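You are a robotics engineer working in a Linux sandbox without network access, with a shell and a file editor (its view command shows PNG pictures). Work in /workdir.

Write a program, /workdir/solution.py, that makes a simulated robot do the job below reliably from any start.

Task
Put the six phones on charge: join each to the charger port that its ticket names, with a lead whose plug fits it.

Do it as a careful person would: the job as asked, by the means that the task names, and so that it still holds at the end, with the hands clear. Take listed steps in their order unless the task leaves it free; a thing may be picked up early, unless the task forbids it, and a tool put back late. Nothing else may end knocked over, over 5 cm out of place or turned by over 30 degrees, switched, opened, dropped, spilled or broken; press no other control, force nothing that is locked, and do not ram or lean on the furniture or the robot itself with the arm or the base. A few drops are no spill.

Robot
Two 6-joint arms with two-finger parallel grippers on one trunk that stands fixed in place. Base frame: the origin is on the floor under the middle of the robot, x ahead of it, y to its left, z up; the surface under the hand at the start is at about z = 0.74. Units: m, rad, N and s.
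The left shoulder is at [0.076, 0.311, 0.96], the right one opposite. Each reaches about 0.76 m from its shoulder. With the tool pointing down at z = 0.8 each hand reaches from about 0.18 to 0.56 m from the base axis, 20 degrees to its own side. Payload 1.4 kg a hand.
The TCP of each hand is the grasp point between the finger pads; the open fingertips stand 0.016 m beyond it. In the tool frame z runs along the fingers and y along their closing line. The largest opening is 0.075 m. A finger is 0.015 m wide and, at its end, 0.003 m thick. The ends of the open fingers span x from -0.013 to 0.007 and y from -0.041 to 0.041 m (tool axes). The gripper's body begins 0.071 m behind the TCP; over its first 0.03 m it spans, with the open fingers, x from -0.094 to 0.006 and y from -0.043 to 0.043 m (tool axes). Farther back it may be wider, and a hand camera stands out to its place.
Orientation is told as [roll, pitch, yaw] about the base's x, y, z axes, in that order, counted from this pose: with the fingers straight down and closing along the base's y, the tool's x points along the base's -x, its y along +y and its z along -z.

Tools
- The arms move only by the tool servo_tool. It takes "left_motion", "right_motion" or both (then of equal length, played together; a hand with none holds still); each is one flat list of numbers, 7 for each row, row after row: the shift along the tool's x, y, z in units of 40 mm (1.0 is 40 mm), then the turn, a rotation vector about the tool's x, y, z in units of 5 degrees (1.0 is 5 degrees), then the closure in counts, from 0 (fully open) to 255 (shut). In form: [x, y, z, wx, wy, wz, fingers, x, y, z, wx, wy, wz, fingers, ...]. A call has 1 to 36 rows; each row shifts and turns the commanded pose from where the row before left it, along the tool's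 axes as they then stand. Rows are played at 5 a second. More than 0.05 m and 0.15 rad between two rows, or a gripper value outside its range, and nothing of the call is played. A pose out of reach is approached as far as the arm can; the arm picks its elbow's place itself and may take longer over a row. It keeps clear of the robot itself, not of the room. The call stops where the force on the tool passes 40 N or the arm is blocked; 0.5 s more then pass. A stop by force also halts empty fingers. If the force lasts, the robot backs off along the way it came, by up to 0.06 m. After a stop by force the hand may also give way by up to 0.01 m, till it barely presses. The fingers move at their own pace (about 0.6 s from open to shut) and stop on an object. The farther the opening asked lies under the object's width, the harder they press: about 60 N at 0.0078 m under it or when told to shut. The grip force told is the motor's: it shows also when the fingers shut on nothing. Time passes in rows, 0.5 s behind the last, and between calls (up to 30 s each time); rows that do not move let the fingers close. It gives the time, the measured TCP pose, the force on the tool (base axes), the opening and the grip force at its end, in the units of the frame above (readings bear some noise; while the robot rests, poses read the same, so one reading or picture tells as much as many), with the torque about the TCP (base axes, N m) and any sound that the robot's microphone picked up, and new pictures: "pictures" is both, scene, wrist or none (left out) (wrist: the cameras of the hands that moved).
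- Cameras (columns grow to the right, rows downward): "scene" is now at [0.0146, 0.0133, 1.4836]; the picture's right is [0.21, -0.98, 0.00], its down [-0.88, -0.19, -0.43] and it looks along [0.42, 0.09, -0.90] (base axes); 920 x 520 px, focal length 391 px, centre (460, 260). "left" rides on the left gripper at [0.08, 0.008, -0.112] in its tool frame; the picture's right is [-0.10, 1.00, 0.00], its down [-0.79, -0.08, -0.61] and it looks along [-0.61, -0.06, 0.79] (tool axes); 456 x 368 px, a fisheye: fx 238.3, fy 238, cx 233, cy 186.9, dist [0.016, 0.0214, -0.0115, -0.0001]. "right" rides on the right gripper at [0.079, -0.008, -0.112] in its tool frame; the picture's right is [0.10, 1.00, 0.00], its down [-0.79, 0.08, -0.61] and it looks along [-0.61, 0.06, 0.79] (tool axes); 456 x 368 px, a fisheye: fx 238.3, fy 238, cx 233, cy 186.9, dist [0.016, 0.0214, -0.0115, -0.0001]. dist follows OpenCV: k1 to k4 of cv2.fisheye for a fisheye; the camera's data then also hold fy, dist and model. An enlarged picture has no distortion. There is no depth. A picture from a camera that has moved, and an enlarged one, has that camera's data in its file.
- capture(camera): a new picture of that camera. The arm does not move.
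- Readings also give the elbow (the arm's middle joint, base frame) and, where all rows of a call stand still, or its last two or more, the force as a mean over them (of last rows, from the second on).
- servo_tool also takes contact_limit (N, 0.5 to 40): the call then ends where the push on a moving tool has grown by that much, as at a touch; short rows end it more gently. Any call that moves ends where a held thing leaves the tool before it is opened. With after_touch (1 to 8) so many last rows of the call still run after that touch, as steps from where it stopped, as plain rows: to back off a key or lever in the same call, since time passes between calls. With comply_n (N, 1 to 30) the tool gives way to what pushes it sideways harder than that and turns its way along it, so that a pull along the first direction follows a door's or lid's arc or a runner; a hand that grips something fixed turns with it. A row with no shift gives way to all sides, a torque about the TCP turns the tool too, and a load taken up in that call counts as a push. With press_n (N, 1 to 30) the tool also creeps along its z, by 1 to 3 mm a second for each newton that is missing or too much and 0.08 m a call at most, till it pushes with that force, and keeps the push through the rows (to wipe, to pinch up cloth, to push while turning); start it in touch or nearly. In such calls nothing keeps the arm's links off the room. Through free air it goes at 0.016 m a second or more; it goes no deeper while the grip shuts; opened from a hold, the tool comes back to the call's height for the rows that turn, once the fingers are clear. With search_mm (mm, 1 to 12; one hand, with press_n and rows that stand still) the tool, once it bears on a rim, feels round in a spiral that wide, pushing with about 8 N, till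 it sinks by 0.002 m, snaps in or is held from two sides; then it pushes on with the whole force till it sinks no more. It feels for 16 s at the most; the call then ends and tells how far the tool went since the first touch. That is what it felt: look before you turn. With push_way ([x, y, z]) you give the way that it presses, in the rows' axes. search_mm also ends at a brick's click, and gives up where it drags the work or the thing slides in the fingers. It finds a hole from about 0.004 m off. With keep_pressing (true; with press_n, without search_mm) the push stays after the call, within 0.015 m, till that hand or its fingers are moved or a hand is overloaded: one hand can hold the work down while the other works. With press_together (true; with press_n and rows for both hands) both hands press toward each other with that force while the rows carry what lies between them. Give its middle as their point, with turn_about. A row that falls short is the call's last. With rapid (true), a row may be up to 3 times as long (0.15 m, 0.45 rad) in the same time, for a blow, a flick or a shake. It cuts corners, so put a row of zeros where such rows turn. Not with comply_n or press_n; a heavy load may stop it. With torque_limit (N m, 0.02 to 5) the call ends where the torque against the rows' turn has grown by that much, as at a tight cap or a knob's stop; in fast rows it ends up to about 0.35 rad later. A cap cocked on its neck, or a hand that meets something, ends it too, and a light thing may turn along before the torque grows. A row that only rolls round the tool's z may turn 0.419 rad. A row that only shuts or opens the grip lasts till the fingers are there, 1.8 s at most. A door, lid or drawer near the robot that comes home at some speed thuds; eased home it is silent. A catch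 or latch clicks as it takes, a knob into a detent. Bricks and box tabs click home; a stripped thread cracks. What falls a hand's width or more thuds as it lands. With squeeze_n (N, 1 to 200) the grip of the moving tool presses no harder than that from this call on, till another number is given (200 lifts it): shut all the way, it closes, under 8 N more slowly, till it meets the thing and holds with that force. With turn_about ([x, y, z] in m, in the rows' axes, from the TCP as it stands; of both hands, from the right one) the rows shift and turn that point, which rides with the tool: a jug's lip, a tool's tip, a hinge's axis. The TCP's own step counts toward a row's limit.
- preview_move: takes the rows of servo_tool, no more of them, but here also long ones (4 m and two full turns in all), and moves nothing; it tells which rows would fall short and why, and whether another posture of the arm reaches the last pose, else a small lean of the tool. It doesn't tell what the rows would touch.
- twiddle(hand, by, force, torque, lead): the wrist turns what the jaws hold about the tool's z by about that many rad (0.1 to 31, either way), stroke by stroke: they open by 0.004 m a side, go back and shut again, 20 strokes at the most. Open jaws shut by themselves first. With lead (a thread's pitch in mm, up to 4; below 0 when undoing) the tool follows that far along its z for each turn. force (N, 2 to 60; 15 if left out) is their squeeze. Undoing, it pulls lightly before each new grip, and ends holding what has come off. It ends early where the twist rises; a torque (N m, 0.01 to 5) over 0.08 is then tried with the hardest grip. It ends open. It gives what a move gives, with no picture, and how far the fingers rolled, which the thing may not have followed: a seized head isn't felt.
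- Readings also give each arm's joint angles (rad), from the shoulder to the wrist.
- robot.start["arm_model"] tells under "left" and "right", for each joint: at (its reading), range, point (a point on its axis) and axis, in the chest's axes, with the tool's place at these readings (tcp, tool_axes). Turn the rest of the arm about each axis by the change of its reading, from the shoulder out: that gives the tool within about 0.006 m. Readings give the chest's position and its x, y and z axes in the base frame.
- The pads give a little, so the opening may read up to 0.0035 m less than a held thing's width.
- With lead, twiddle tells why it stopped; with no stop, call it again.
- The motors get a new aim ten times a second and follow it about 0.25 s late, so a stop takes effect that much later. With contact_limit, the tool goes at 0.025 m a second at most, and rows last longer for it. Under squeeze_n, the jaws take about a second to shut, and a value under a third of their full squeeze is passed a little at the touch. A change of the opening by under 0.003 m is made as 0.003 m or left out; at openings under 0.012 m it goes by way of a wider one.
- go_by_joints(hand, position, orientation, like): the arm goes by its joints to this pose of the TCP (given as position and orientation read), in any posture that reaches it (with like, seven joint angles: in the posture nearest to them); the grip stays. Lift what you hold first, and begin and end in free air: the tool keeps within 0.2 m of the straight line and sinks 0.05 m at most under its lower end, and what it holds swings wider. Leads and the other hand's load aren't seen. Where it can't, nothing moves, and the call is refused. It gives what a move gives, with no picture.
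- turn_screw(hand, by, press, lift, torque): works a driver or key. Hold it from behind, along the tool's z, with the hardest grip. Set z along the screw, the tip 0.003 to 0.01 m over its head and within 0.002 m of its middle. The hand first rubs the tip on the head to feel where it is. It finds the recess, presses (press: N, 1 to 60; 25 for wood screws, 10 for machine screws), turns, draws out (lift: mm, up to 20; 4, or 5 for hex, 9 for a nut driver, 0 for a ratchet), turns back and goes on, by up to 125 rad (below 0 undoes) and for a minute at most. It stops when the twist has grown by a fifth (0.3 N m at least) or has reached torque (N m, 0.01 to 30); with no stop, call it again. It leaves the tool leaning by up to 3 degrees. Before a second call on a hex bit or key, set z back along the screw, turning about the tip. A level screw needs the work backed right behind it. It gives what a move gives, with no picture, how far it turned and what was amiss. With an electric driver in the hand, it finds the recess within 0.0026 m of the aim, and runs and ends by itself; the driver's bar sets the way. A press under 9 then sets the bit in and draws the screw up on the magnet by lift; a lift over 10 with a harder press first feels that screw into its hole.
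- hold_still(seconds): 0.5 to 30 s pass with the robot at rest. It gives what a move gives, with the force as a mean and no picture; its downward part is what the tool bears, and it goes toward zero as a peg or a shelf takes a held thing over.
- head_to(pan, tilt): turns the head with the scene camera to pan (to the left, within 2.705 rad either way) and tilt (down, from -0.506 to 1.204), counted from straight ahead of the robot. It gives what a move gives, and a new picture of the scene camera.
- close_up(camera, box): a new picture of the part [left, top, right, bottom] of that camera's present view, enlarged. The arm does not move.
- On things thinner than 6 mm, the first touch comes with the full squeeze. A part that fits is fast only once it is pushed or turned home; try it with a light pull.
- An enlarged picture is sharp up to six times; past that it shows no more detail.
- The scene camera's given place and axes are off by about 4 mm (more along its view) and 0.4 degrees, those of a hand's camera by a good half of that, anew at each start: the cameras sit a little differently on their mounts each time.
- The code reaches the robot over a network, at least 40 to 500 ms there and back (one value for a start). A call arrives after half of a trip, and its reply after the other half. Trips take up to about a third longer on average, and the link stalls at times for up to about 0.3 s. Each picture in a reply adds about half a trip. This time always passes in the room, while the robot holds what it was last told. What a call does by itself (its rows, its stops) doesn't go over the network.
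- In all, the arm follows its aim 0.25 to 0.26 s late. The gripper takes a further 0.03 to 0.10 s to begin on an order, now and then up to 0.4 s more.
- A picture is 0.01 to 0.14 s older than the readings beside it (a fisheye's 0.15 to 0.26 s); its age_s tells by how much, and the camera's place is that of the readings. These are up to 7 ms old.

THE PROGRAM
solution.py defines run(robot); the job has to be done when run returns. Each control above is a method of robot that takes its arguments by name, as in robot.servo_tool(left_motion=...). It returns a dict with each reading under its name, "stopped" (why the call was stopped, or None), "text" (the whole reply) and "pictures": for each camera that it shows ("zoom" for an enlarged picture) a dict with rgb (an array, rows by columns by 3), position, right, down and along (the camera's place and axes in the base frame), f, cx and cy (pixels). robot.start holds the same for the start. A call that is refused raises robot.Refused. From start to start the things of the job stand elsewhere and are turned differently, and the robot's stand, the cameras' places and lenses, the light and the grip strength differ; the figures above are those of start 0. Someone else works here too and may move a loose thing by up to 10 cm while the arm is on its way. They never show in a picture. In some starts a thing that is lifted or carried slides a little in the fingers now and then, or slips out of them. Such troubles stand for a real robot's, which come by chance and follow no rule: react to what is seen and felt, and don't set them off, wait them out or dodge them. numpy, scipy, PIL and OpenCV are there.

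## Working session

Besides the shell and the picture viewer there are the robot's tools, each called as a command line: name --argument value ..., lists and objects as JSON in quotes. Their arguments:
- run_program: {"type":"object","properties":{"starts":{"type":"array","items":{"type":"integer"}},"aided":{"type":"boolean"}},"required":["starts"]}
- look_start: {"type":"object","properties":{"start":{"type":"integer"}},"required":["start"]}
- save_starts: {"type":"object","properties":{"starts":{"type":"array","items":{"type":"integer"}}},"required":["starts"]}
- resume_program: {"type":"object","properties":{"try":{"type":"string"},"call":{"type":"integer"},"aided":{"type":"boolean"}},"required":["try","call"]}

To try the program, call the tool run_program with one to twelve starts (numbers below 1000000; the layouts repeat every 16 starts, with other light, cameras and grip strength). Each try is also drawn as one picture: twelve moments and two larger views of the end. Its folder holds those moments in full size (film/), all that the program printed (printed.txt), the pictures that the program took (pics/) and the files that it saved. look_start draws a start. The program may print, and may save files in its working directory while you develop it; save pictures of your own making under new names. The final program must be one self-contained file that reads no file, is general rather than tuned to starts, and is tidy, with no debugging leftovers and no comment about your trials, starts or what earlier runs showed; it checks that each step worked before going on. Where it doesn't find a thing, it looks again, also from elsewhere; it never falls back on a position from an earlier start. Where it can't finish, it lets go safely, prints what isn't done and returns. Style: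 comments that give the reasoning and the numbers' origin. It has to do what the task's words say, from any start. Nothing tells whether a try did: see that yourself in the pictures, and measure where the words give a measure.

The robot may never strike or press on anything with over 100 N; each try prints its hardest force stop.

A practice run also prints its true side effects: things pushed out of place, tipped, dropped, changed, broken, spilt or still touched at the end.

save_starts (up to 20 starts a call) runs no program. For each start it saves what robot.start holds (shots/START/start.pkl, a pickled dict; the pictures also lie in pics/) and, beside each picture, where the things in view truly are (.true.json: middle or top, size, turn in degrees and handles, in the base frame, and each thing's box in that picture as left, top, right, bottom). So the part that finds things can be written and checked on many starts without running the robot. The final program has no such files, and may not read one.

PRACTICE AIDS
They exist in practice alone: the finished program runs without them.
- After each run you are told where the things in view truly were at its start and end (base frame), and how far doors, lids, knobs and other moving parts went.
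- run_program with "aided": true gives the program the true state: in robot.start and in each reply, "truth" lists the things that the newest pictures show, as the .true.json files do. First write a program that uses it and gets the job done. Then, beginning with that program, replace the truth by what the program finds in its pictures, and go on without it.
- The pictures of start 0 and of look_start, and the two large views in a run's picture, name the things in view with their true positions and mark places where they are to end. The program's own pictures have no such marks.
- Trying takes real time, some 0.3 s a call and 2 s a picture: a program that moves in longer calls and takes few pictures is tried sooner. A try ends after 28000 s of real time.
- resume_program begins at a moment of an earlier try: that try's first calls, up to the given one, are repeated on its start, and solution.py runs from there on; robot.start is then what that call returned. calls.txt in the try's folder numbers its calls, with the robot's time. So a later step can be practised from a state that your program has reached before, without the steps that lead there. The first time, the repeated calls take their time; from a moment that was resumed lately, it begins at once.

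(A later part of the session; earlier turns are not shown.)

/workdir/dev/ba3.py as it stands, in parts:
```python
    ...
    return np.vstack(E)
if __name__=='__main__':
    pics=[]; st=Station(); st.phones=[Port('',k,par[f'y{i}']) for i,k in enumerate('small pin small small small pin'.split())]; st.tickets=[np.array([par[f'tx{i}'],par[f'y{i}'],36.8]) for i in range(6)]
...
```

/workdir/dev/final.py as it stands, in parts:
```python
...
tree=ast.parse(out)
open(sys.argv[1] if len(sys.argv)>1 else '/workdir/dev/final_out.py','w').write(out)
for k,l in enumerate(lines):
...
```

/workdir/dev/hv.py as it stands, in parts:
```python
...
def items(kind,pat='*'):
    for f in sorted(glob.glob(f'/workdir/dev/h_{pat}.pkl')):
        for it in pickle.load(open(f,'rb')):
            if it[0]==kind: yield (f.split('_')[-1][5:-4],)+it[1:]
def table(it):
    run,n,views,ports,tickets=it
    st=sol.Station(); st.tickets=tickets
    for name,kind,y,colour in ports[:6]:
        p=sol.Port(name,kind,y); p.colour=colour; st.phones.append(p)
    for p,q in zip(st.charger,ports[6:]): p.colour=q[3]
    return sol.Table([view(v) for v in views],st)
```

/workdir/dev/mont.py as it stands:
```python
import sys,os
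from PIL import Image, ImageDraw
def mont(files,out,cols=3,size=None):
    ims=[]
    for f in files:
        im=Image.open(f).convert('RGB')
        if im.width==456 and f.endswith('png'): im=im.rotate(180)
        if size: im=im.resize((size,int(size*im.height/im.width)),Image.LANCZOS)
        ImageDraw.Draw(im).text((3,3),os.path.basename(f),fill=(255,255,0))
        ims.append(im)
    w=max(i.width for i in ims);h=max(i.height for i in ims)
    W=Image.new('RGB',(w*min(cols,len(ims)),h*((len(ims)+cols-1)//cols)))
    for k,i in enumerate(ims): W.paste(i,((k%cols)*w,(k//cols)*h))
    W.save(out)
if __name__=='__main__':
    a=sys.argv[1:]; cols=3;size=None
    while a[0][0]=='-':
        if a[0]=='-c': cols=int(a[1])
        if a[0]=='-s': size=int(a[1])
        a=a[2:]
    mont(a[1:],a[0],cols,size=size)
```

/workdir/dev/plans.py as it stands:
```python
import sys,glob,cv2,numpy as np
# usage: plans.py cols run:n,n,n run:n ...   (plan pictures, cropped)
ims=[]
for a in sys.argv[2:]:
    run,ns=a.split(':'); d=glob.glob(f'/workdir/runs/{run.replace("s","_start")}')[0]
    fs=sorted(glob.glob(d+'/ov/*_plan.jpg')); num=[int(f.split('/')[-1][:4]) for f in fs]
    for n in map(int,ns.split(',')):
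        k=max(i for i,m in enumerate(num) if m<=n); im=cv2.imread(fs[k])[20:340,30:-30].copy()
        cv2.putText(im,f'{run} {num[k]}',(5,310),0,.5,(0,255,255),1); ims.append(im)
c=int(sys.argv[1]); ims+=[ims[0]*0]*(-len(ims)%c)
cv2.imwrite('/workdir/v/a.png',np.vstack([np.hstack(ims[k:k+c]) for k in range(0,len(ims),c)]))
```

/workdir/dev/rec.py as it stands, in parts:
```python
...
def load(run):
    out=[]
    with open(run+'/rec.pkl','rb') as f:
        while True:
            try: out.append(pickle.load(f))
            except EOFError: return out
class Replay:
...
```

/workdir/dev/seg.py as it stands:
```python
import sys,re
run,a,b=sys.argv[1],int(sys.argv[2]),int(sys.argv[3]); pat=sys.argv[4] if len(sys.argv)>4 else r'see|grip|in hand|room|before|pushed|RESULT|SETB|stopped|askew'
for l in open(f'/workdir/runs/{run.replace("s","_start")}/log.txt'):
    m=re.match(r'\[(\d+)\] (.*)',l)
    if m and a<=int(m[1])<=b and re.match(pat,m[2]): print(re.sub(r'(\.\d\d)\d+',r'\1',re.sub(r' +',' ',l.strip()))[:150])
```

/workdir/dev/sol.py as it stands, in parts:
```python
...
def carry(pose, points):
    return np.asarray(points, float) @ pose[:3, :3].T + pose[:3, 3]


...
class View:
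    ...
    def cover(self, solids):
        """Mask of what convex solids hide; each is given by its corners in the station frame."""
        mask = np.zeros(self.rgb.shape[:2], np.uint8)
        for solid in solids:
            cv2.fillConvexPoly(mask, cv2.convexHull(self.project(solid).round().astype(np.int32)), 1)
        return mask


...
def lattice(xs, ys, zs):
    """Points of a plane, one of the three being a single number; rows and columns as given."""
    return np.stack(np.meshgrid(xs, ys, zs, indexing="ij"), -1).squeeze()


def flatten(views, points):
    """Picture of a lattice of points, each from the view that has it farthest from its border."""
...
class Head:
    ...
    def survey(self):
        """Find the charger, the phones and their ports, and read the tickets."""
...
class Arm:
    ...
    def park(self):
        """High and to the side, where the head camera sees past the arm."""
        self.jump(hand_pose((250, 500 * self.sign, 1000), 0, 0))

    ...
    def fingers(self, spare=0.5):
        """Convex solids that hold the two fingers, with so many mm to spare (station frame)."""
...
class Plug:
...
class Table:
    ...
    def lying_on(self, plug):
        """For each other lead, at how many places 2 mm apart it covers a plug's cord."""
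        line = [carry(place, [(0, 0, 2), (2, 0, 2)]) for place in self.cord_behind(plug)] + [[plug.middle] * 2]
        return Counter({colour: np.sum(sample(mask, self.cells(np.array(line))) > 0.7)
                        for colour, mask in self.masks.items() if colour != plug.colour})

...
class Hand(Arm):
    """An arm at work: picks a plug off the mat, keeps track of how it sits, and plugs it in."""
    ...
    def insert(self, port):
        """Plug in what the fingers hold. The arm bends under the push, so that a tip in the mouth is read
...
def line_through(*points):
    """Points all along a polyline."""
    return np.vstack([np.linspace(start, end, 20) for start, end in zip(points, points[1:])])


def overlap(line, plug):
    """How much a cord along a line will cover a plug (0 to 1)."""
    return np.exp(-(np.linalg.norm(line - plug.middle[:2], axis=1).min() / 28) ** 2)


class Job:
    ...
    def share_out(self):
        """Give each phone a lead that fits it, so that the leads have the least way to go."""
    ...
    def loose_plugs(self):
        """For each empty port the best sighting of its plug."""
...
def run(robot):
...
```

```bash
cd /workdir && ls -d runs/*/rec.pkl | sed 's#runs/##; s#/rec.pkl##; s/_start/s/' | tr '\n' ' '; cat > dev/first.py <<'E'
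import sys,glob,pickle; sys.path.insert(0,'/workdir/dev')
import numpy as np, sol, rec, cv2
from sol import *
out={}; ims={}
for d in sorted(glob.glob('runs/*/rec.pkl'),reverse=True):
    d=d[:-8]; L=int(d.split('start')[1])%16
    if L in out: continue
    try:
        R=rec.Replay(d); job=Job(R)
        for h in job.hands: h.park()
        assert job.head.survey() and job.share_out()
    except BaseException as e: print(d,e); continue
    plugs=job.loose_plugs()
    out[L]=[(p.colour,p.kind,p.pose,port.place,dict(job.table.lying_on(p))) for port,p in plugs.items()]
    im=flatten(job.table.views, lattice(np.arange(-404.0, 10,1.6), np.arange(-480.0, 480,1.6), 5))[::-1, ::-1,::-1].clip(0,255).astype(np.uint8).copy()
    cv2.putText(im,str(L),(5,20),0,.7,(0,255,255),2); ims[L]=im
pickle.dump(out,open('dev/first.pkl','wb'))
a=[ims[k] for k in sorted(ims)]; a+=[a[0]*0]*(-len(a)%3)
cv2.imwrite('v/a.png',np.vstack([np.hstack(a[k:k+3]) for k in range(0,len(a),3)]))
print(sorted(out))
E
python3 dev/first.py
```

```text
012s1 012s12 012s2 012s6 012s7 013s1 013s6 014s3 014s6 015s3 016s3 021s3 022s3 023s3 024s3 025s0 025s1 025s2 025s3 026s0 026s1 026s2 026s3 027s0 027s1 027s2 027s3 028s1 028s4 028s5 028s6 028s7 028s8 029s1 029s10 029s11 029s5 029s8 029s9 030s11 031s11 032s13 032s14 032s15 032s28 033s14 033s15 033s19 033s25 035s33 035s35 035s37 035s39 035s41 035s42 035s43 035s44 035s45 035s46 035s47 035s56 black {'wide': [1.46, 0.76, 0.54, 0.54, 0.46, 0.37], 'small': [1.34, 0.76, 0.64, 0.62, 0.57, 0.44], 'pin': [1.48, 0.82, 0.78, 0.76, 0.72, 0.63]}
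white {'wide': [1.47, 0.86], 'small': [1.47, 1.02], 'pin': [0.96, 0.89, 0.71, 0.46]}
teal {'wide': [1.49, 0.87], 'small': [1.49, 0.82, 0.41], 'pin': [0.9, 0.8, 0.59, 0.44]}
pink {'wide': [1.5, 0.75], 'small': [1.49, 0.99], 'pin': [0.83, 0.82, 0.68, 0.48, 0.34]}
brown {'wide': [1.5, 0.63, -0.04], 'small': [1.06, 0.77], 'pin': [1.49, 0.8, 0.67]}
yellow {'wide': [1.48, 1.19], 'small': [1.48, 0.85, 0.41], 'pin': [0.81, 0.76, 0.65, 0.63, 0.51]}
{'black': 'phone 2 from the left', 'white': 'phone 4 from the left', 'teal': 'phone 1 from the left', 'pink': 'phone 3 from the left', 'brown': 'phone 6 from the left', 'yellow': 'phone 5 from the left'}
black {'wide': [1.47, 0.77, 0.32], 'small': [1.09, 0.86, 0.61, 0.51], 'pin': [1.47, 0.9, 0.83, 0.79, 0.74]}
white {'wide': [1.49, 0.88], 'small': [1.5, 0.92], 'pin': [0.97, 0.85, 0.83, 0.46]}
teal {'wide': [1.5, 0.9], 'small': [1.49, 0.91, 0.41], 'pin': [0.89, 0.81, 0.77, 0.65, 0.46, 0.29]}
pink {'wide': [1.5, 0.89], 'small': [1.5, 0.95], 'pin': [0.88, 0.81, 0.81, 0.66, 0.64, 0.31]}
brown {'wide': [1.49, 0.7, -0.03], 'small': [0.87, 0.79], 'pin': [1.49, 0.81, 0.79, 0.51]}
yellow {'wide': [1.46, 1.25], 'small': [1.47, 0.85, 0.39], 'pin': [0.81, 0.78, 0.77, 0.72, 0.41, 0.37]}
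{'black': 'phone 2 from the left', 'white': 'phone 4 from the left', 'teal': 'phone 1 from the left', 'pink': 'phone 3 from the left', 'brown': 'phone 6 from the left', 'yellow': 'phone 5 from the left'}
black {'wide': [1.47, 0.64, 0.53, 0.49, 0.41, 0.31], 'small': [1.2, 0.78, 0.69, 0.65, 0.64, 0.36], 'pin': [1.46, 0.8, 0.75, 0.7, 0.64, 0.59]}
white {'wide': [1.49, 0.7], 'small': [1.49, 1.09], 'pin': [0.97, 0.86, 0.63]}
teal {'wide': [1.48, 1.05], 'small': [1.48, 0.85, 0.37], 'pin': [0.94, 0.78, 0.48, 0.4]}
pink {'wide': [1.5, 0.79], 'small': [1.5, 0.81, 0.43], 'pin': [0.86, 0.78, 0.52, 0.39]}
brown {'wide': [1.49, 0.73], 'small': [0.89, 0.79], 'pin': [1.5, 0.84, 0.47]}
yellow {'wide': [1.47, 1.26], 'small': [1.48, 0.84, 0.6, 0.51], 'pin': [0.92, 0.82, 0.69, 0.6]}
{'black': 'phone 2 from the left', 'white': 'phone 4 from the left', 'teal': 'phone 1 from the left', 'pink': 'phone 3 from the left', 'brown': 'phone 6 from the left', 'yellow': 'phone 5 from the left'}
black {'wide': [1.39, 0.77, 0.56, 0.48, 0.42], 'small': [1.14, 0.79, 0.66, 0.59, 0.5], 'pin': [1.42, 0.8, 0.79, 0.74, 0.64]}
white {'wide': [1.47, 0.84], 'small': [1.48, 0.92], 'pin': [0.93, 0.84, 0.29]}
teal {'wide': [1.48, 0.75], 'small': [1.49, 0.96, 0.43], 'pin': [0.9, 0.78, 0.55, 0.5]}
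pink {'wide': [1.49, 0.87], 'small': [1.49, 0.78, 0.48], 'pin': [0.84, 0.78, 0.58, 0.5]}
brown {'wide': [1.49, 0.74], 'small': [1.0, 0.91], 'pin': [1.5, 0.76, 0.37]}
yellow {'wide': [1.48, 1.2], 'small': [1.48, 1.18, 0.4], 'pin': [0.91, 0.81, 0.76, 0.68, 0.49, 0.44]}
{'black': 'phone 2 from the left', 'white': 'phone 4 from the left', 'teal': 'phone 1 from the left', 'pink': 'phone 3 from the left', 'brown': 'phone 6 from the left', 'yellow': 'phone 5 from the left'}
black {'wide': [1.47, 0.8, 0.51, 0.25, 0.24, 0.1], 'small': [1.36, 0.77, 0.65, 0.62, 0.61, 0.39], 'pin': [1.47, 0.92, 0.75, 0.67, 0.66, 0.61]}
white {'wide': [1.48, 0.86], 'small': [1.47, 1.03], 'pin': [0.99, 0.82, 0.49]}
teal {'wide': [1.49, 0.9], 'small': [1.5, 0.92, 0.42], 'pin': [0.89, 0.81, 0.76, 0.5, 0.44]}
pink {'wide': [1.5, 0.78], 'small': [1.5, 1.02], 'pin': [0.89, 0.82, 0.68, 0.44]}
brown {'wide': [1.47, 0.43], 'small': [1.03, 0.77, 0.34], 'pin': [1.49, 0.82, 0.79, 0.39]}
yellow {'wide': [1.49, 1.14, -0.01], 'small': [1.5, 0.88, 0.5, 0.2], 'pin': [0.92, 0.77, 0.67, 0.65, 0.52, 0.5]}
{'black': 'phone 2 from the left', 'white': 'phone 4 from the left', 'teal': 'phone 1 from the left', 'pink': 'phone 3 from the left', 'brown': 'phone 6 from the left', 'yellow': 'phone 5 from the left'}
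black {'wide': [1.31, 0.89, 0.79, 0.68, 0.52, 0.32], 'small': [1.18, 0.86, 0.74, 0.6, 0.58, 0.54], 'pin': [0.94, 0.9, 0.88, 0.84, 0.84, 0.62]}
white {'wide': [1.47, 0.78], 'small': [1.49, 1.08], 'pin': [0.93, 0.89, 0.58, 0.37]}
teal {'wide': [1.48, 0.85], 'small': [1.48, 0.83, 0.44], 'pin': [0.92, 0.79, 0.5, 0.35]}
pink {'wide': [1.48, 0.93, 0.63, 0.63], 'small': [1.49, 0.78, 0.77, 0.67, 0.48], 'pin': [1.1, 0.91, 0.8, 0.77, 0.65, 0.61]}
brown {'wide': [1.48, 0.7, 0.16], 'small': [1.0, 0.91], 'pin': [1.44, 0.83, 0.4]}
yellow {'wide': [1.5, 1.13], 'small': [1.5, 1.5, 0.88, 0.42], 'pin': [0.82, 0.81, 0.77, 0.65, 0.47, 0.41]}
{'black': 'phone 2 from the left', 'white': 'phone 4 from the left', 'teal': 'phone 1 from the left', 'pink': 'phone 3 from the left', 'brown': 'phone 6 from the left', 'yellow': 'phone 5 from the left'}
black {'wide': [1.36, 1.02, 0.59, 0.54, 0.52, 0.21], 'small': [1.34, 0.79, 0.65, 0.62, 0.62, 0.46], 'pin': [1.38, 0.84, 0.8, 0.74, 0.73, 0.7]}
white {'wide': [1.49, 0.84], 'small': [1.47, 0.94], 'pin': [0.95, 0.84, 0.43]}
teal {'wide': [1.49, 0.79], 'small': [1.49, 0.92, 0.46], 'pin': [0.84, 0.83, 0.45, 0.38]}
pink {'wide': [1.5, 1.5, 1.5, 0.89, 0.2, 0.19], 'small': [1.5, 1.5, 1.5, 1.03, 0.59, 0.24], 'pin': [0.91, 0.91, 0.91, 0.74, 0.74, 0.73]}
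brown {'wide': [1.5, 0.74], 'small': [1.01, 0.91], 'pin': [1.5, 0.78, 0.36]}
yellow {'wide': [1.49, 1.07], 'small': [1.5, 0.86, 0.48], 'pin': [0.8, 0.77, 0.71, 0.64, 0.46, 0.44]}
{'black': 'phone 2 from the left', 'white': 'phone 4 from the left', 'teal': 'phone 1 from the left', 'pink': 'phone 3 from the left', 'brown': 'phone 6 from the left', 'yellow': 'phone 5 from the left'}
black {'wide': [1.47, 0.71, 0.52, 0.43, 0.39, 0.18], 'small': [1.3, 0.82, 0.7, 0.63, 0.63, 0.55], 'pin': [1.47, 0.91, 0.8, 0.78, 0.69, 0.6]}
white {'wide': [1.48, 0.86], 'small': [1.47, 0.94], 'pin': [0.97, 0.83, 0.48]}
teal {'wide': [1.48, 0.89], 'small': [1.49, 0.87, 0.46], 'pin': [0.88, 0.83, 0.76, 0.44, 0.41]}
pink {'wide': [1.5, 0.79], 'small': [1.5, 0.79, 0.44], 'pin': [0.85, 0.83, 0.79, 0.6, 0.43, 0.42]}
brown {'wide': [1.49, 0.43, 0.32], 'small': [1.06, 0.74], 'pin': [1.49, 0.84, 0.52]}
yellow {'wide': [1.48, 1.23], 'small': [1.48, 0.85, 0.58, 0.45], 'pin': [0.91, 0.81, 0.77, 0.64, 0.63, 0.43]}
{'black': 'phone 2 from the left', 'white': 'phone 4 from the left', 'teal': 'phone 1 from the left', 'pink': 'phone 3 from the left', 'brown': 'phone 6 from the left', 'yellow': 'phone 5 from the left'}
black {'wide': [1.46, 0.76], 'small': [1.08, 0.86, 0.39], 'pin': [1.46, 0.78, 0.53, 0.5]}
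white {'wide': [1.49, 0.87], 'small': [1.48, 0.96], 'pin': [1.02, 0.85, 0.42]}
teal {'wide': [1.5, 0.88], 'small': [1.5, 0.84], 'pin': [0.93, 0.81, 0.41]}
pink {'wide': [1.48, 0.9], 'small': [1.49, 0.84, 0.47], 'pin': [0.86, 0.8, 0.6, 0.45]}
brown {'wide': [1.49, 0.73], 'small': [0.96, 0.95], 'pin': [1.49, 0.82, 0.76, 0.46]}
yellow {'wide': [1.5, 0.87], 'small': [1.49, 0.97], 'pin': [0.87, 0.84, 0.81, 0.61, 0.39]}
{'black': 'phone 2 from the left', 'white': 'phone 4 from the left', 'teal': 'phone 1 from the left', 'pink': 'phone 3 from the left', 'brown': 'phone 6 from the left', 'yellow': 'phone 5 from the left'}
black {'wide': [1.46, 0.75, 0.45, 0.43, 0.38, 0.25], 'small': [1.17, 0.69, 0.65, 0.62, 0.57, 0.28], 'pin': [1.47, 0.92, 0.8, 0.79, 0.75, 0.74]}
white {'wide': [1.47, 0.87], 'small': [1.47, 1.07], 'pin': [0.94, 0.85, 0.41]}
teal {'wide': [1.48, 0.9, 0.22, 0.2], 'small': [1.5, 0.84, 0.52, 0.49, 0.47], 'pin': [1.01, 0.76, 0.71, 0.47, 0.42, 0.42]}
pink {'wide': [1.49, 0.79], 'small': [1.49, 0.87, 0.25], 'pin': [0.94, 0.8, 0.77, 0.66, 0.59, 0.38]}
brown {'wide': [1.48, 0.71, 0.45], 'small': [0.94, 0.77, 0.4], 'pin': [1.48, 0.78, 0.46]}
yellow {'wide': [1.49, 0.86], 'small': [1.5, 0.93], 'pin': [0.88, 0.84, 0.42]}
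{'black': 'phone 2 from the left', 'white': 'phone 4 from the left', 'teal': 'phone 1 from the left', 'pink': 'phone 3 from the left', 'brown': 'phone 6 from the left', 'yellow': 'phone 5 from the left'}
black {'wide': [1.48, 0.75, 0.58, 0.58, 0.57, 0.39], 'small': [1.3, 0.87, 0.66, 0.65, 0.63, 0.41], 'pin': [1.48, 0.98, 0.81, 0.8, 0.79, 0.72]}
white {'wide': [1.47, 0.84], 'small': [1.48, 0.91], 'pin': [0.94, 0.87, 0.46]}
teal {'wide': [1.49, 0.9], 'small': [1.5, 0.91, 0.37], 'pin': [0.88, 0.82, 0.78, 0.65, 0.53, 0.28]}
pink {'wide': [1.5, 0.79], 'small': [1.5, 0.96, 0.5], 'pin': [0.83, 0.81, 0.8, 0.36]}
brown {'wide': [1.49, 0.62, 0.23], 'small': [1.0, 0.75], 'pin': [1.47, 0.8, 0.43]}
yellow {'wide': [1.49, 1.21], 'small': [1.48, 0.88, 0.36], 'pin': [0.82, 0.81, 0.6, 0.49, 0.38]}
{'black': 'phone 2 from the left', 'white': 'phone 4 from the left', 'teal': 'phone 1 from the left', 'pink': 'phone 3 from the left', 'brown': 'phone 6 from the left', 'yellow': 'phone 5 from the left'}
black {'wide': [1.47, 0.77, 0.56, 0.42, 0.31, 0.31], 'small': [1.04, 0.86, 0.61, 0.61, 0.6, 0.34], 'pin': [1.48, 0.82, 0.74, 0.72, 0.68, 0.44]}
white {'wide': [1.47, 0.77], 'small': [1.48, 1.01], 'pin': [0.98, 0.88, 0.51]}
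teal {'wide': [1.48, 0.78], 'small': [1.49, 0.85, 0.38], 'pin': [0.93, 0.78, 0.44, 0.4]}
pink {'wide': [1.49, 1.49, 0.89, 0.15], 'small': [1.49, 1.49, 0.92, 0.54], 'pin': [1.02, 1.02, 0.89, 0.66, 0.63, 0.45]}
brown {'wide': [1.48, 0.74], 'small': [0.9, 0.82], 'pin': [1.5, 0.8, 0.41]}
yellow {'wide': [1.5, 0.87], 'small': [1.48, 0.98, 0.45], 'pin': [0.99, 0.81, 0.77, 0.46, 0.43]}
{'black': 'phone 2 from the left', 'white': 'phone 4 from the left', 'teal': 'phone 1 from the left', 'pink': 'phone 3 from the left', 'brown': 'phone 6 from the left', 'yellow': 'phone 5 from the left'}
black {'wide': [1.45, 0.8, 0.47], 'small': [1.36, 0.76, 0.73, 0.69, 0.55], 'pin': [1.45, 0.78, 0.77, 0.73, 0.64]}
white {'wide': [1.49, 0.76], 'small': [1.49, 0.93], 'pin': [0.95, 0.84, 0.45]}
teal {'wide': [1.5, 0.86], 'small': [1.49, 0.87], 'pin': [1.05, 0.83, 0.45]}
pink {'wide': [1.5, 0.89], 'small': [1.49, 0.94], 'pin': [0.98, 0.83, 0.79, 0.48, 0.3]}
brown {'wide': [1.5, 0.73, 0.08], 'small': [0.94, 0.9], 'pin': [1.5, 0.83, 0.79, 0.68, 0.49]}
yellow {'wide': [1.46, 1.21], 'small': [1.46, 0.87, 0.38], 'pin': [0.8, 0.78, 0.58, 0.55, 0.38]}
{'black': 'phone 2 from the left', 'white': 'phone 4 from the left', 'teal': 'phone 1 from the left', 'pink': 'phone 3 from the left', 'brown': 'phone 6 from the left', 'yellow': 'phone 5 from the left'}
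black {'wide': [1.46, 0.77, 0.54], 'small': [1.07, 0.78, 0.63, 0.48], 'pin': [1.48, 0.94, 0.81, 0.78, 0.75]}
white {'wide': [1.49, 0.85], 'small': [1.49, 1.03, 0.94], 'pin': [0.97, 0.86, 0.86, 0.86, 0.59]}
teal {'wide': [1.5, 0.87], 'small': [1.5, 0.99], 'pin': [0.91, 0.83, 0.35]}
pink {'wide': [1.49, 0.88], 'small': [1.49, 0.81], 'pin': [0.91, 0.79, 0.68, 0.31]}
brown {'wide': [1.49, 0.71, 0.24], 'small': [1.0, 0.93], 'pin': [1.48, 0.8, 0.49]}
yellow {'wide': [1.48, 0.8], 'small': [1.5, 0.89, 0.43], 'pin': [0.95, 0.81, 0.77, 0.66, 0.62, 0.49]}
{'black': 'phone 2 from the left', 'white': 'phone 4 from the left', 'teal': 'phone 1 from the left', 'pink': 'phone 3 from the left', 'brown': 'phone 6 from the left', 'yellow': 'phone 5 from the left'}
black {'wide': [1.33, 0.84, 0.52, 0.4, 0.35, 0.32], 'small': [1.24, 0.81, 0.76, 0.69, 0.63, 0.47], 'pin': [1.36, 1.05, 0.86, 0.82, 0.71, 0.69]}
white {'wide': [1.48, 0.85], 'small': [1.48, 0.91], 'pin': [0.92, 0.83, 0.48]}
teal {'wide': [1.49, 0.86], 'small': [1.49, 0.82], 'pin': [0.9, 0.79, 0.42]}
pink {'wide': [1.5, 1.5, 1.5, 0.88, 0.29, 0.25], 'small': [1.5, 1.5, 0.85, 0.61, 0.61, 0.24], 'pin': [0.89, 0.89, 0.88, 0.83, 0.75, 0.7]}
brown {'wide': [1.49, 0.78], 'small': [0.87, 0.83, 0.45], 'pin': [1.5, 0.82, 0.38]}
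yellow {'wide': [1.49, 0.77], 'small': [1.49, 0.94], 'pin': [0.87, 0.84, 0.49, 0.49]}
{'black': 'phone 2 from the left', 'white': 'phone 4 from the left', 'teal': 'phone 1 from the left', 'pink': 'phone 3 from the left', 'brown': 'phone 6 from the left', 'yellow': 'phone 5 from the left'}
black {'wide': [1.32, 0.72, 0.59, 0.56, 0.55, 0.49], 'small': [1.37, 0.76, 0.75, 0.74, 0.67, 0.63], 'pin': [1.47, 1.11, 0.97, 0.86, 0.81, 0.78]}
white {'wide': [1.49, 0.85], 'small': [1.49, 1.11], 'pin': [0.97, 0.89, 0.83, 0.53]}
teal {'wide': [1.48, 0.91, 0.23, 0.21], 'small': [1.49, 0.89, 0.54, 0.36], 'pin': [0.84, 0.81, 0.73, 0.64, 0.53, 0.46]}
pink {'wide': [1.49, 0.77], 'small': [1.5, 0.88, 0.39], 'pin': [0.79, 0.78, 0.44, 0.34]}
brown {'wide': [1.48, 0.7, 0.3], 'small': [0.9, 0.82, 0.49], 'pin': [1.44, 0.8, 0.41]}
yellow {'wide': [1.5, 0.89], 'small': [1.5, 0.95], 'pin': [1.03, 0.81, 0.52, 0.51]}
{'black': 'phone 2 from the left', 'white': 'phone 4 from the left', 'teal': 'phone 1 from the left', 'pink': 'phone 3 from the left', 'brown': 'phone 6 from the left', 'yellow': 'phone 5 from the left'}
[0, 1, 2, 3, 4, 5, 6, 7, 8, 9, 10, 11, 12, 13, 14, 15]
```

View /workdir/v/a.png

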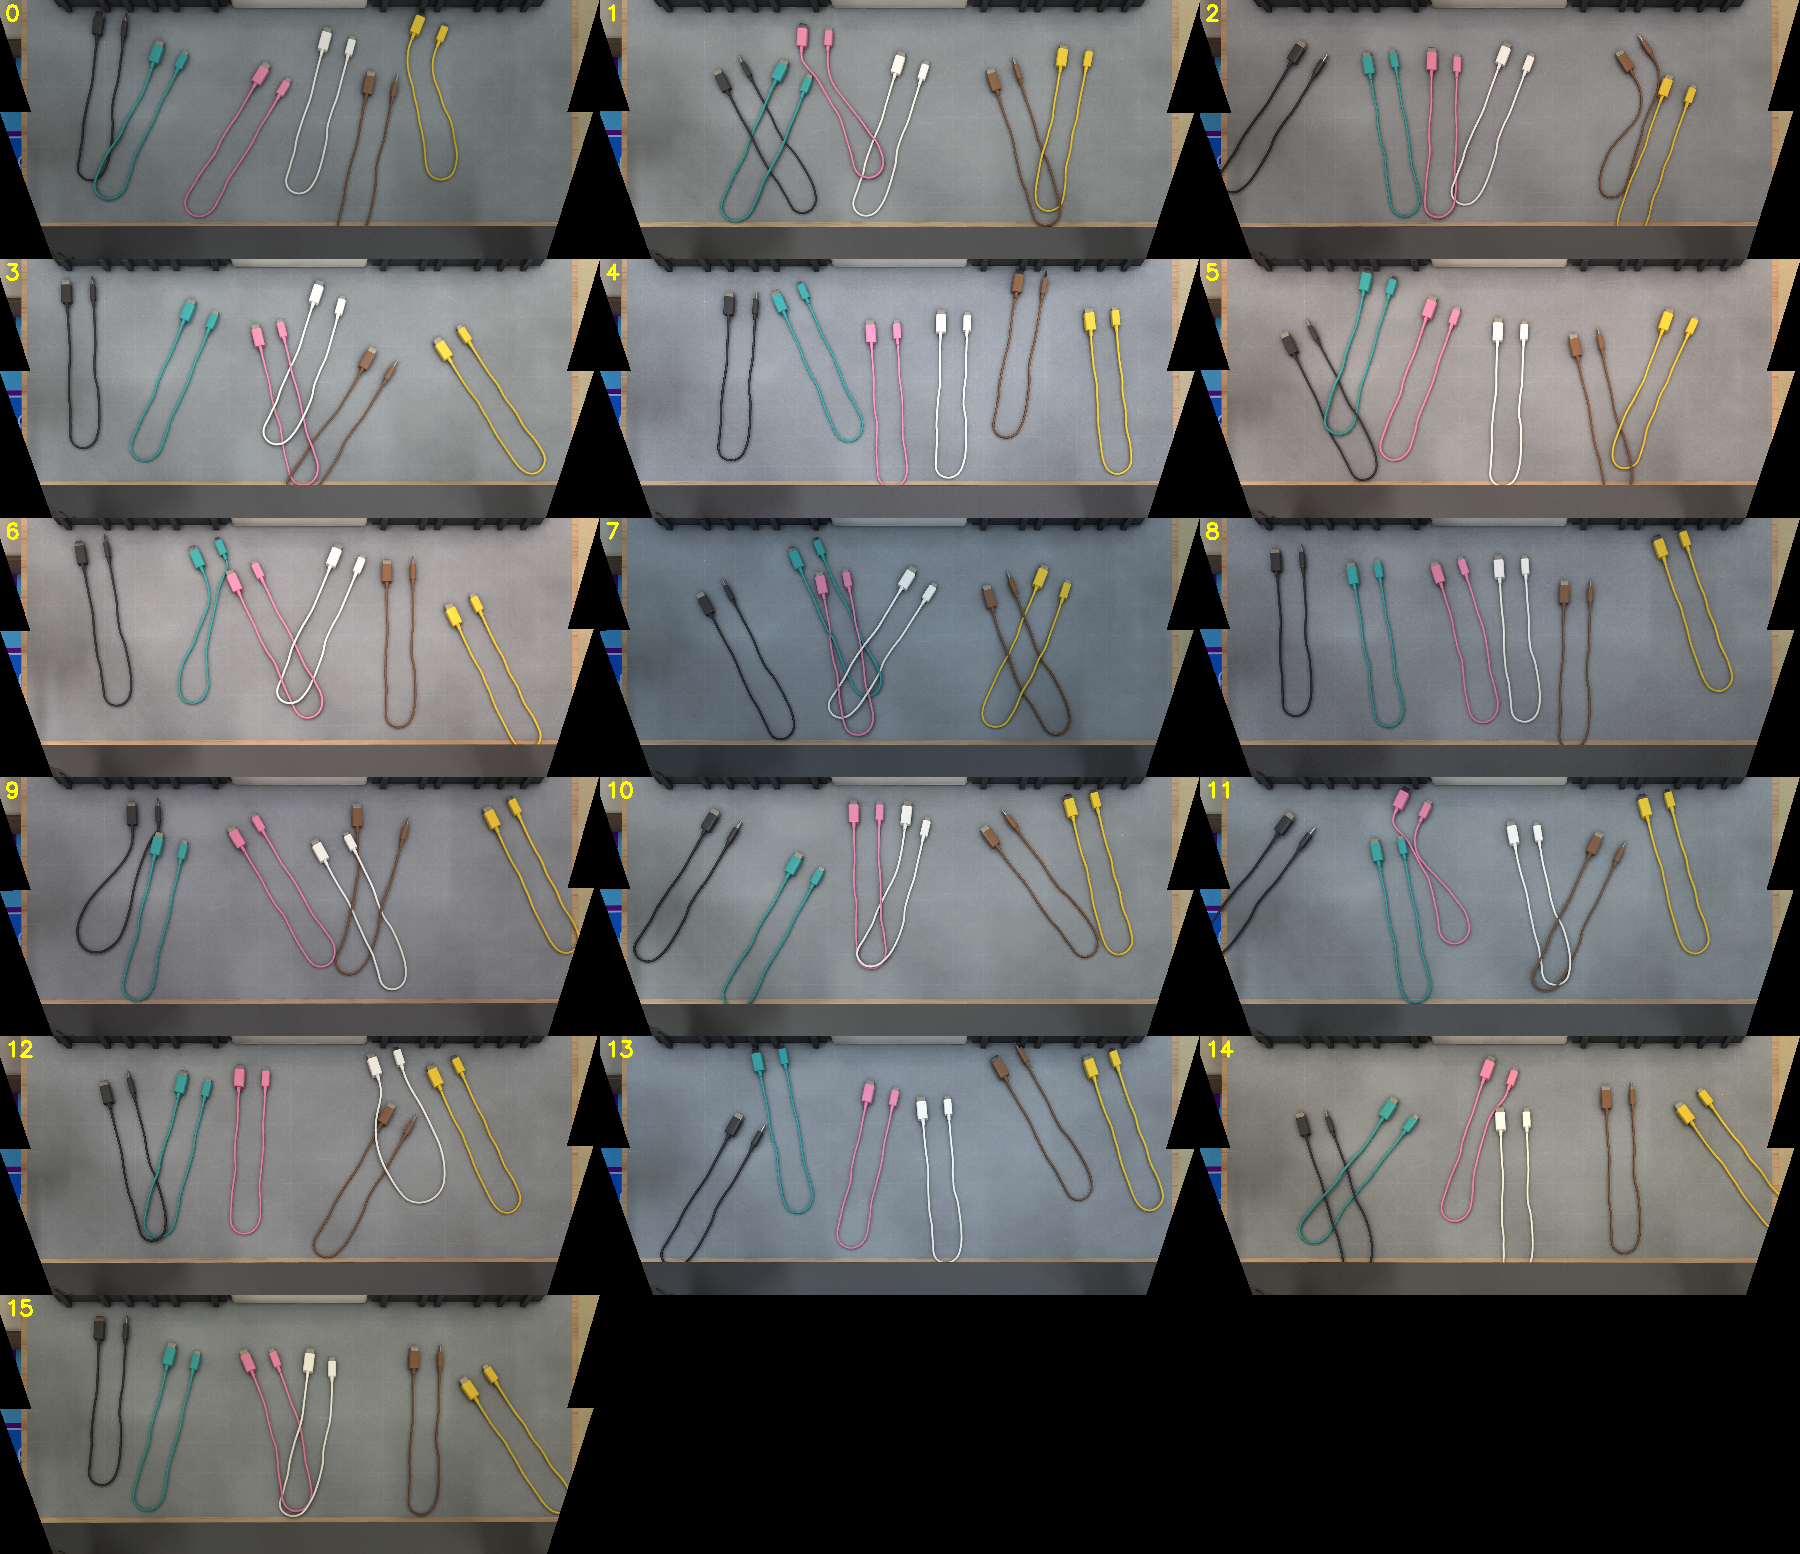

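```bash
cd /workdir && cat > dev/order.py <<'E'
import sys,pickle; sys.path.insert(0,'/workdir/dev')
import numpy as np, sol
from sol import *
from functools import cache
D=pickle.load(open('dev/first.pkl','rb'))
tot=np.zeros(2)
for L in sorted(D):
    P=[Plug(c,k,p) for c,k,p,_,_ in D[L]]; ys=[d[3][1] for d in D[L]]; n=len(P)
    mate=[next(j for j in range(n) if j!=i and P[j].colour==P[i].colour) for i in range(n)]
    half=np.zeros((n,n)); full=np.zeros((n,n))
    for i in range(n):
        y,o=ys[i],ys[mate[i]]
        bend=carry(P[mate[i]].pose,-230*X)[:2]
        h=line_through((0,y),(-50,y),bend); f=line_through((0,y),(-50,y),(-210,(y+o)/2),(-50,o),(0,o))
        for j in range(n):
            if j!=i: half[i,j]=overlap(h,P[j]); full[i,j]=overlap(f,P[j])*(j!=mate[i])
    def solve(bylead):
        @cache
        def best(S):
            if not S: return 0,()
            opts=[]
            begun=[i for i in S if mate[i] not in S]
            for i in (begun if bylead and begun else S):
                R=tuple(j for j in S if j!=i); M=half if mate[i] in S else full
                c=M[i,list(R)].sum(); b=best(R); opts.append((c+b[0],((i,c),)+b[1]))
            return min(opts)
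        return best(tuple(range(n)))
    a,b=solve(True),solve(False); tot+=a[0],b[0]
    print(L,'%.2f %.2f'%(a[0],b[0]),' '.join(P[i].colour[:3]+P[i].kind[0]+('(%.1f)'%c if c>.25 else '') for i,c in b[1]), '|',{P[i].colour[:3]+P[i].kind[0]:{k[:3]:int(v) for k,v in D[L][i][4].items() if v} for i in range(n) if any(D[L][i][4].values())} if L in(1,9,14,7,5) else '')
print(tot)
E
python3 dev/order.py
```

```text
0 3.17 2.28 pins(0.5) brow whis(0.6) pinw(0.4) whiw(0.6) teaw brop yelw blaw teas yels blap | 
1 2.88 1.46 whis whiw(0.6) brow blaw teas pinw pins teaw blap yelw yels(0.5) brop | {'blaw': {'tea': 3}, 'blap': {'tea': 4}, 'whiw': {'pin': 2}, 'teaw': {'bla': 1}, 'brop': {'yel': 3}}
2 3.44 0.83 whis pinw pins(0.5) whiw teaw blaw blap teas yelw brow brop yels | 
3 5.25 1.68 yels whis pinw teaw blap teas(0.3) pins brow whiw blaw yelw(0.8) brop | 
4 2.37 1.72 teas(0.3) teaw pins pinw(0.9) whiw brow whis blaw blap yelw brop(0.3) yels | 
5 4.97 2.17 blap teas(0.4) pins whiw whis(1.0) brow pinw teaw yelw yels brop blaw | {'blaw': {'tea': 10}, 'blap': {'tea': 3}, 'teas': {'bla': 2}, 'brop': {'yel': 3}}
6 3.93 2.23 teaw(0.7) blap pins(0.4) whiw(0.3) brow whis(0.6) pinw blaw teas yelw yels brop | 
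7 2.79 1.57 brop whis pinw teaw pins(0.4) whiw(0.5) blaw blap teas yelw yels brow | {'whiw': {'pin': 2}, 'whis': {'tea': 2}, 'teaw': {'whi': 2}, 'teas': {'whi': 2, 'pin': 5}, 'pinw': {'tea': 2}, 'pins': {'whi': 5}, 'brow': {'yel': 3}, 'brop': {'yel': 2}, 'yelw': {'bro': 3}}
8 3.73 1.93 pins(0.3) brop pinw(0.7) whiw brow(0.5) whis teaw blaw blap(0.3) teas yelw yels | 
9 3.26 1.49 teas pins(0.4) whiw brow whis(0.8) yels yelw brop pinw blaw teaw blap | {'whiw': {'bro': 2}, 'whis': {'bro': 2}, 'brow': {'whi': 3}, 'brop': {'whi': 1}}
10 4.35 3.04 teas(0.3) pins yels(0.6) brop pinw(0.6) whiw brow(0.6) whis blaw(0.6) teaw(0.3) yelw blap | 
11 1.82 0.69 whiw brow whis teaw pinw blap blaw teas pins brop yelw yels | 
12 1.87 0.97 pinw blaw teas pins(0.5) teaw brow brop whiw yelw yels whis blap | 
13 4.33 3.56 yels brop pinw(1.4) whiw whis(1.2) pins(0.6) yelw brow blaw teaw blap teas | 
14 2.82 2.00 whiw whis(0.3) pinw teaw(0.8) blap teas pins brow blaw yelw brop(0.6) yels | {'blaw': {'tea': 3}, 'blap': {'tea': 3}, 'teas': {'bla': 2}}
15 3.42 1.45 whis pinw pins(0.8) whiw teaw blaw teas brow blap yelw brop(0.4) yels | 
[54.42030783 29.05763639]
```

```bash
cd /workdir && python3 dev/seg.py 035s39 618 640 'grip|hand|heard|down' | cut -c1-110; python3 dev/seg.py 035s44 361 382 'grip|hand|heard|down' | cut -c1-110; python3 dev/plans.py 2 035s39:618,668 035s44:361,397; cp v/a.png v/b.png; python3 dev/mont.py -c 6 v/c.png $(ls runs/035_start39/ov/06{2,3}*_{seen,held}.jpg | sort | tail -3) $(ls runs/035_start44/ov/03{6,7}*_{seen,held}.jpg | sort | tail -3); python3 -c "
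import cv2,numpy as np;a=cv2.imread('v/b.png');b=cv2.imread('v/c.png');b=cv2.resize(b,(a.shape[1],b.shape[0]*a.shape[1]//b.shape[1]),interpolation=cv2.INTER_AREA);cv2.imwrite('v/a.png',np.vstack([a,b]))"
```

```text
[629] down [ 1.02 -1.56 1.11 0.16 -0.1 -0.07] z -1.46
[630] grip 15.10
[634] heard pop
[372] down [ 3.72 2.69 -0.47 -0.29 0.86 -0.04] z -1.49
[373] grip 15.0
[377] heard popls: cannot access 'runs/035_start39/ov/062*_held.jpg': No such file or directory
ls: cannot access 'runs/035_start39/ov/063*_seen.jpg': No such file or directory
ls: cannot access 'runs/035_start44/ov/036*_held.jpg': No such file or directory
```

View /workdir/v/a.png

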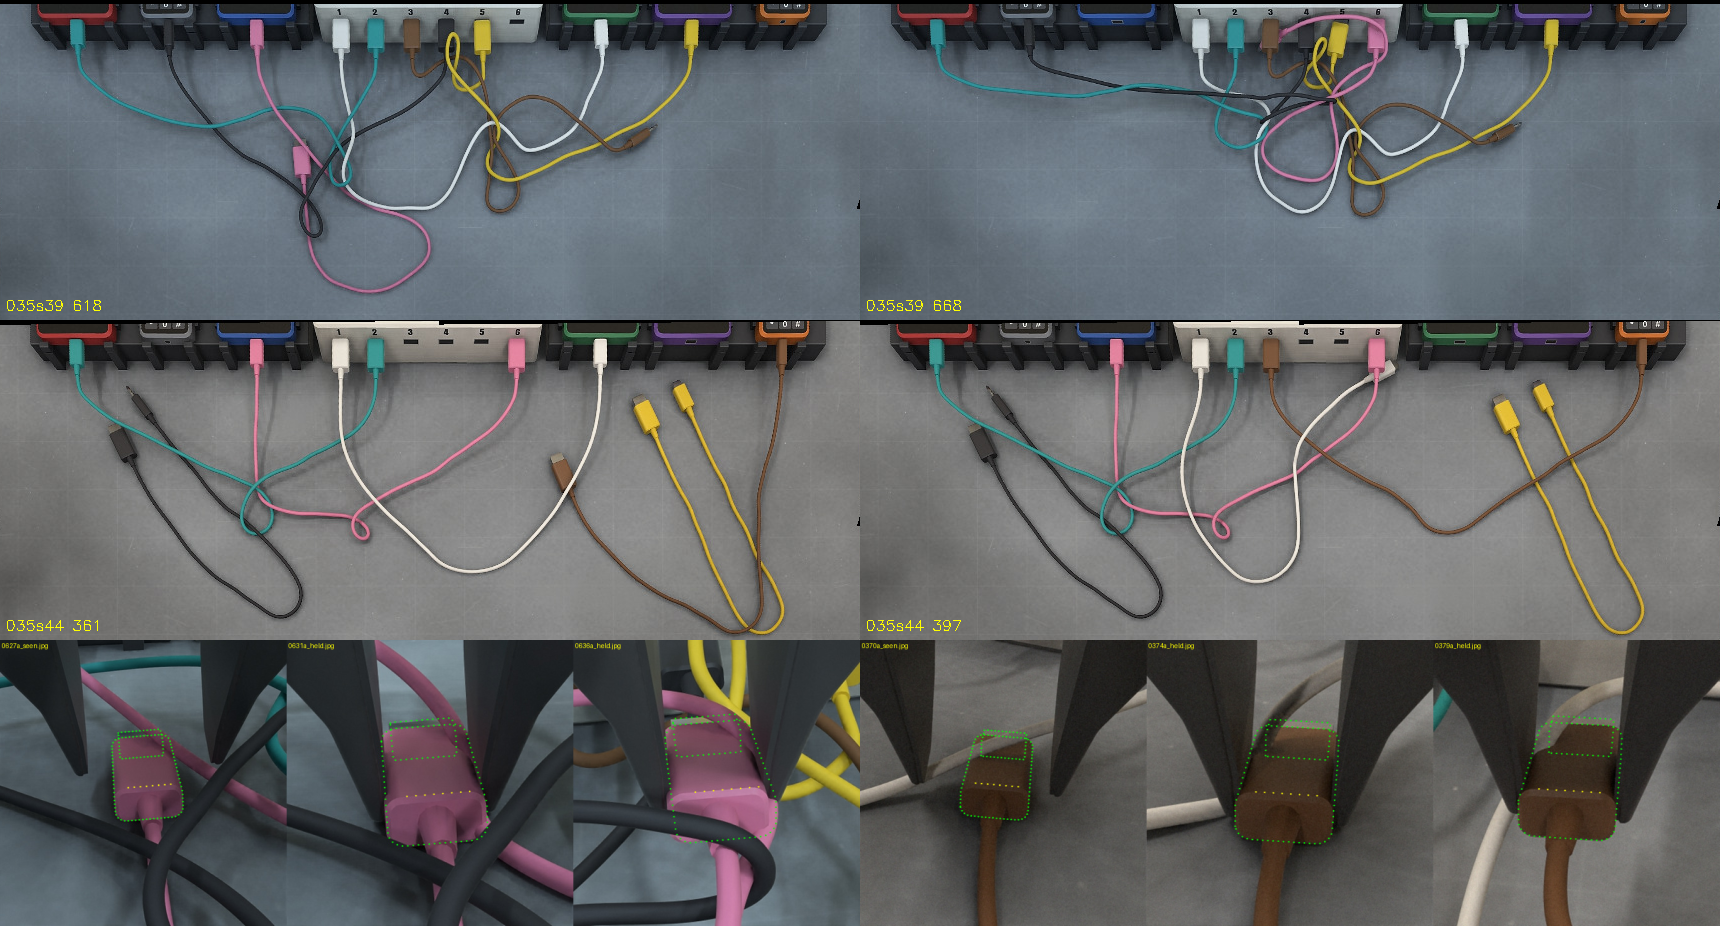

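```bash
cd /workdir && cp dev/sol.py dev/old.py && cat > dev/helds.py <<'E'
import sys,pickle,os; sys.path.insert(0,'/workdir/dev')
import numpy as np, old, rec
old.DBG=lambda *a:None; old.SHOW=lambda *a:None
for d in sys.argv[1:]:
    R=rec.Replay(d); out=[]; tabs=[]
    m=old.Hand.measure
    def show(tag,*a):
        if tag=='held':
            view,pose,plug=a; h=cur[0]
            view=pickle.loads(pickle.dumps(view)); view.rgb=view.rgb.clip(0,255).astype(np.uint8)
            out.append(dict(run=d,n=R.n,colour=plug.colour,kind=plug.kind,view=view,pose=pose,fingers=h.fingers(0.1),mat=h.mat,first=cur[1] is old.AT_GRASP,q=plug.quality,opening=h.opening,tool=h.pose))
    cur=[None,None]
    def measure(self,doubt): cur[:]=self,doubt; m(self,doubt)
    old.Hand.measure=measure; old.SHOW=show
    try: old.run(R)
    except SystemExit as e: print(d,e)
    old.Hand.measure=m
    pickle.dump(out,open('dev/held_%s.pkl'%os.path.basename(d),'wb')); print(d,len(out),flush=True)
E
export OMP_NUM_THREADS=1; time (ls -d runs/035_* | xargs -P2 -n6 python3 dev/helds.py 2>&1 | cut -c1-100)
```

```text
runs/035_start43 24
runs/035_start33 25
runs/035_start44 28
runs/035_start35 25
runs/035_start45 24
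Not done: phone 1 from the left is not joined to charger port 2 (the teal small plug does not go int
runs/035_start37 35
runs/035_start46 25
runs/035_start47 25
runs/035_start39 39
runs/035_start56 24
Not done: phone 6 from the left is not joined to charger port 3 (the brown wide plug is not where it
runs/035_start41 32
runs/035_start42 26
real	7m58.034s
user	13m20.119s
sys	0m3.080s
```

```bash
cd /workdir && cat > dev/foreign.py <<'E'
import sys,pickle,glob; sys.path.insert(0,'/workdir/dev')
import numpy as np, old, cv2
from old import *
def foreign(h):
    view,pose,shape,colour=h['view'],h['pose'],SHAPES[h['kind']],h['colour']
    rgb=cv2.GaussianBlur(view.rgb.astype(np.float32),(0,0),2)/h['mat']
    mm=view.f/np.linalg.norm(carry(pose,shape.middle)-view.pose[:3,3])
    disk=lambda d: cv2.getStructuringElement(cv2.MORPH_ELLIPSE,(int(d*mm)|1,)*2)
    body=cv2.erode(view.cover([carry(pose,shape.body)]),disk(1.5))*(view.cover(h['fingers'])==0)
    light=rgb.mean(2); tint=rgb@OPPONENTS/(light+0.1)
    if colour=='black': bad=(np.abs(tint)>0.25)|(light>1.0)
    elif colour=='white': bad=(np.abs(tint)>0.25)|(light<0.3)
    else:
        own=np.array(COLOURS[colour]); t=tint/(own@OPPONENTS/(own.mean()+0.1))
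        bad=(t.real<0.3)|(np.abs(np.angle(t))>20*DEG)
    bad=cv2.morphologyEx((bad*body).astype(np.uint8),cv2.MORPH_OPEN,disk(1.8))
    return bad.sum()/mm**2,bad,body
if __name__=='__main__':
    H=[h for f in sorted(glob.glob('dev/held_*.pkl')) for h in pickle.load(open(f,'rb'))]
    S=sorted(((*foreign(h),h) for h in H),key=lambda t:-t[0])
    print(len(S),np.round([s[0] for s in S[:60]]))
    ims=[]
    for a,bad,body,h in S[:40]:
        im=h['view'].rgb[...,::-1].copy(); im=(255*(im/255.)**.7).astype(np.uint8)
        for m,c in((body,(0,255,0)),(bad,(0,0,255))): cv2.drawContours(im,cv2.findContours(m.astype(np.uint8),cv2.RETR_LIST,cv2.CHAIN_APPROX_NONE)[0],-1,c,1)
        im=cv2.resize(im[::-1,::-1][60:400,60:400],(210,210),interpolation=cv2.INTER_AREA); cv2.putText(im,'%s %d %s a%.0f q%.2f'%(h['run'][-2:],h['n'],'G' if h['first'] else 'C',a,h['q']),(2,12),0,.42,(0,255,255),1); ims.append(im)
    cv2.imwrite('v/a.png',np.vstack([np.hstack(ims[k:k+8]) for k in range(0,40,8)]))
E
python3 dev/foreign.py
```

```text
332 [84. 82. 80. 71. 69. 69. 68. 59. 58. 54. 50. 49. 44. 43. 42. 42. 41. 41.
 40. 39. 38. 38. 38. 37. 35. 32. 29. 28. 28. 26. 26. 22. 20. 20. 20. 17.
 16. 16. 14. 14. 13. 10. 10.  9.  9.  7.  7.  7.  7.  7.  6.  6.  5.  5.
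  5.  4.  3.  3.  0.  0.]
```

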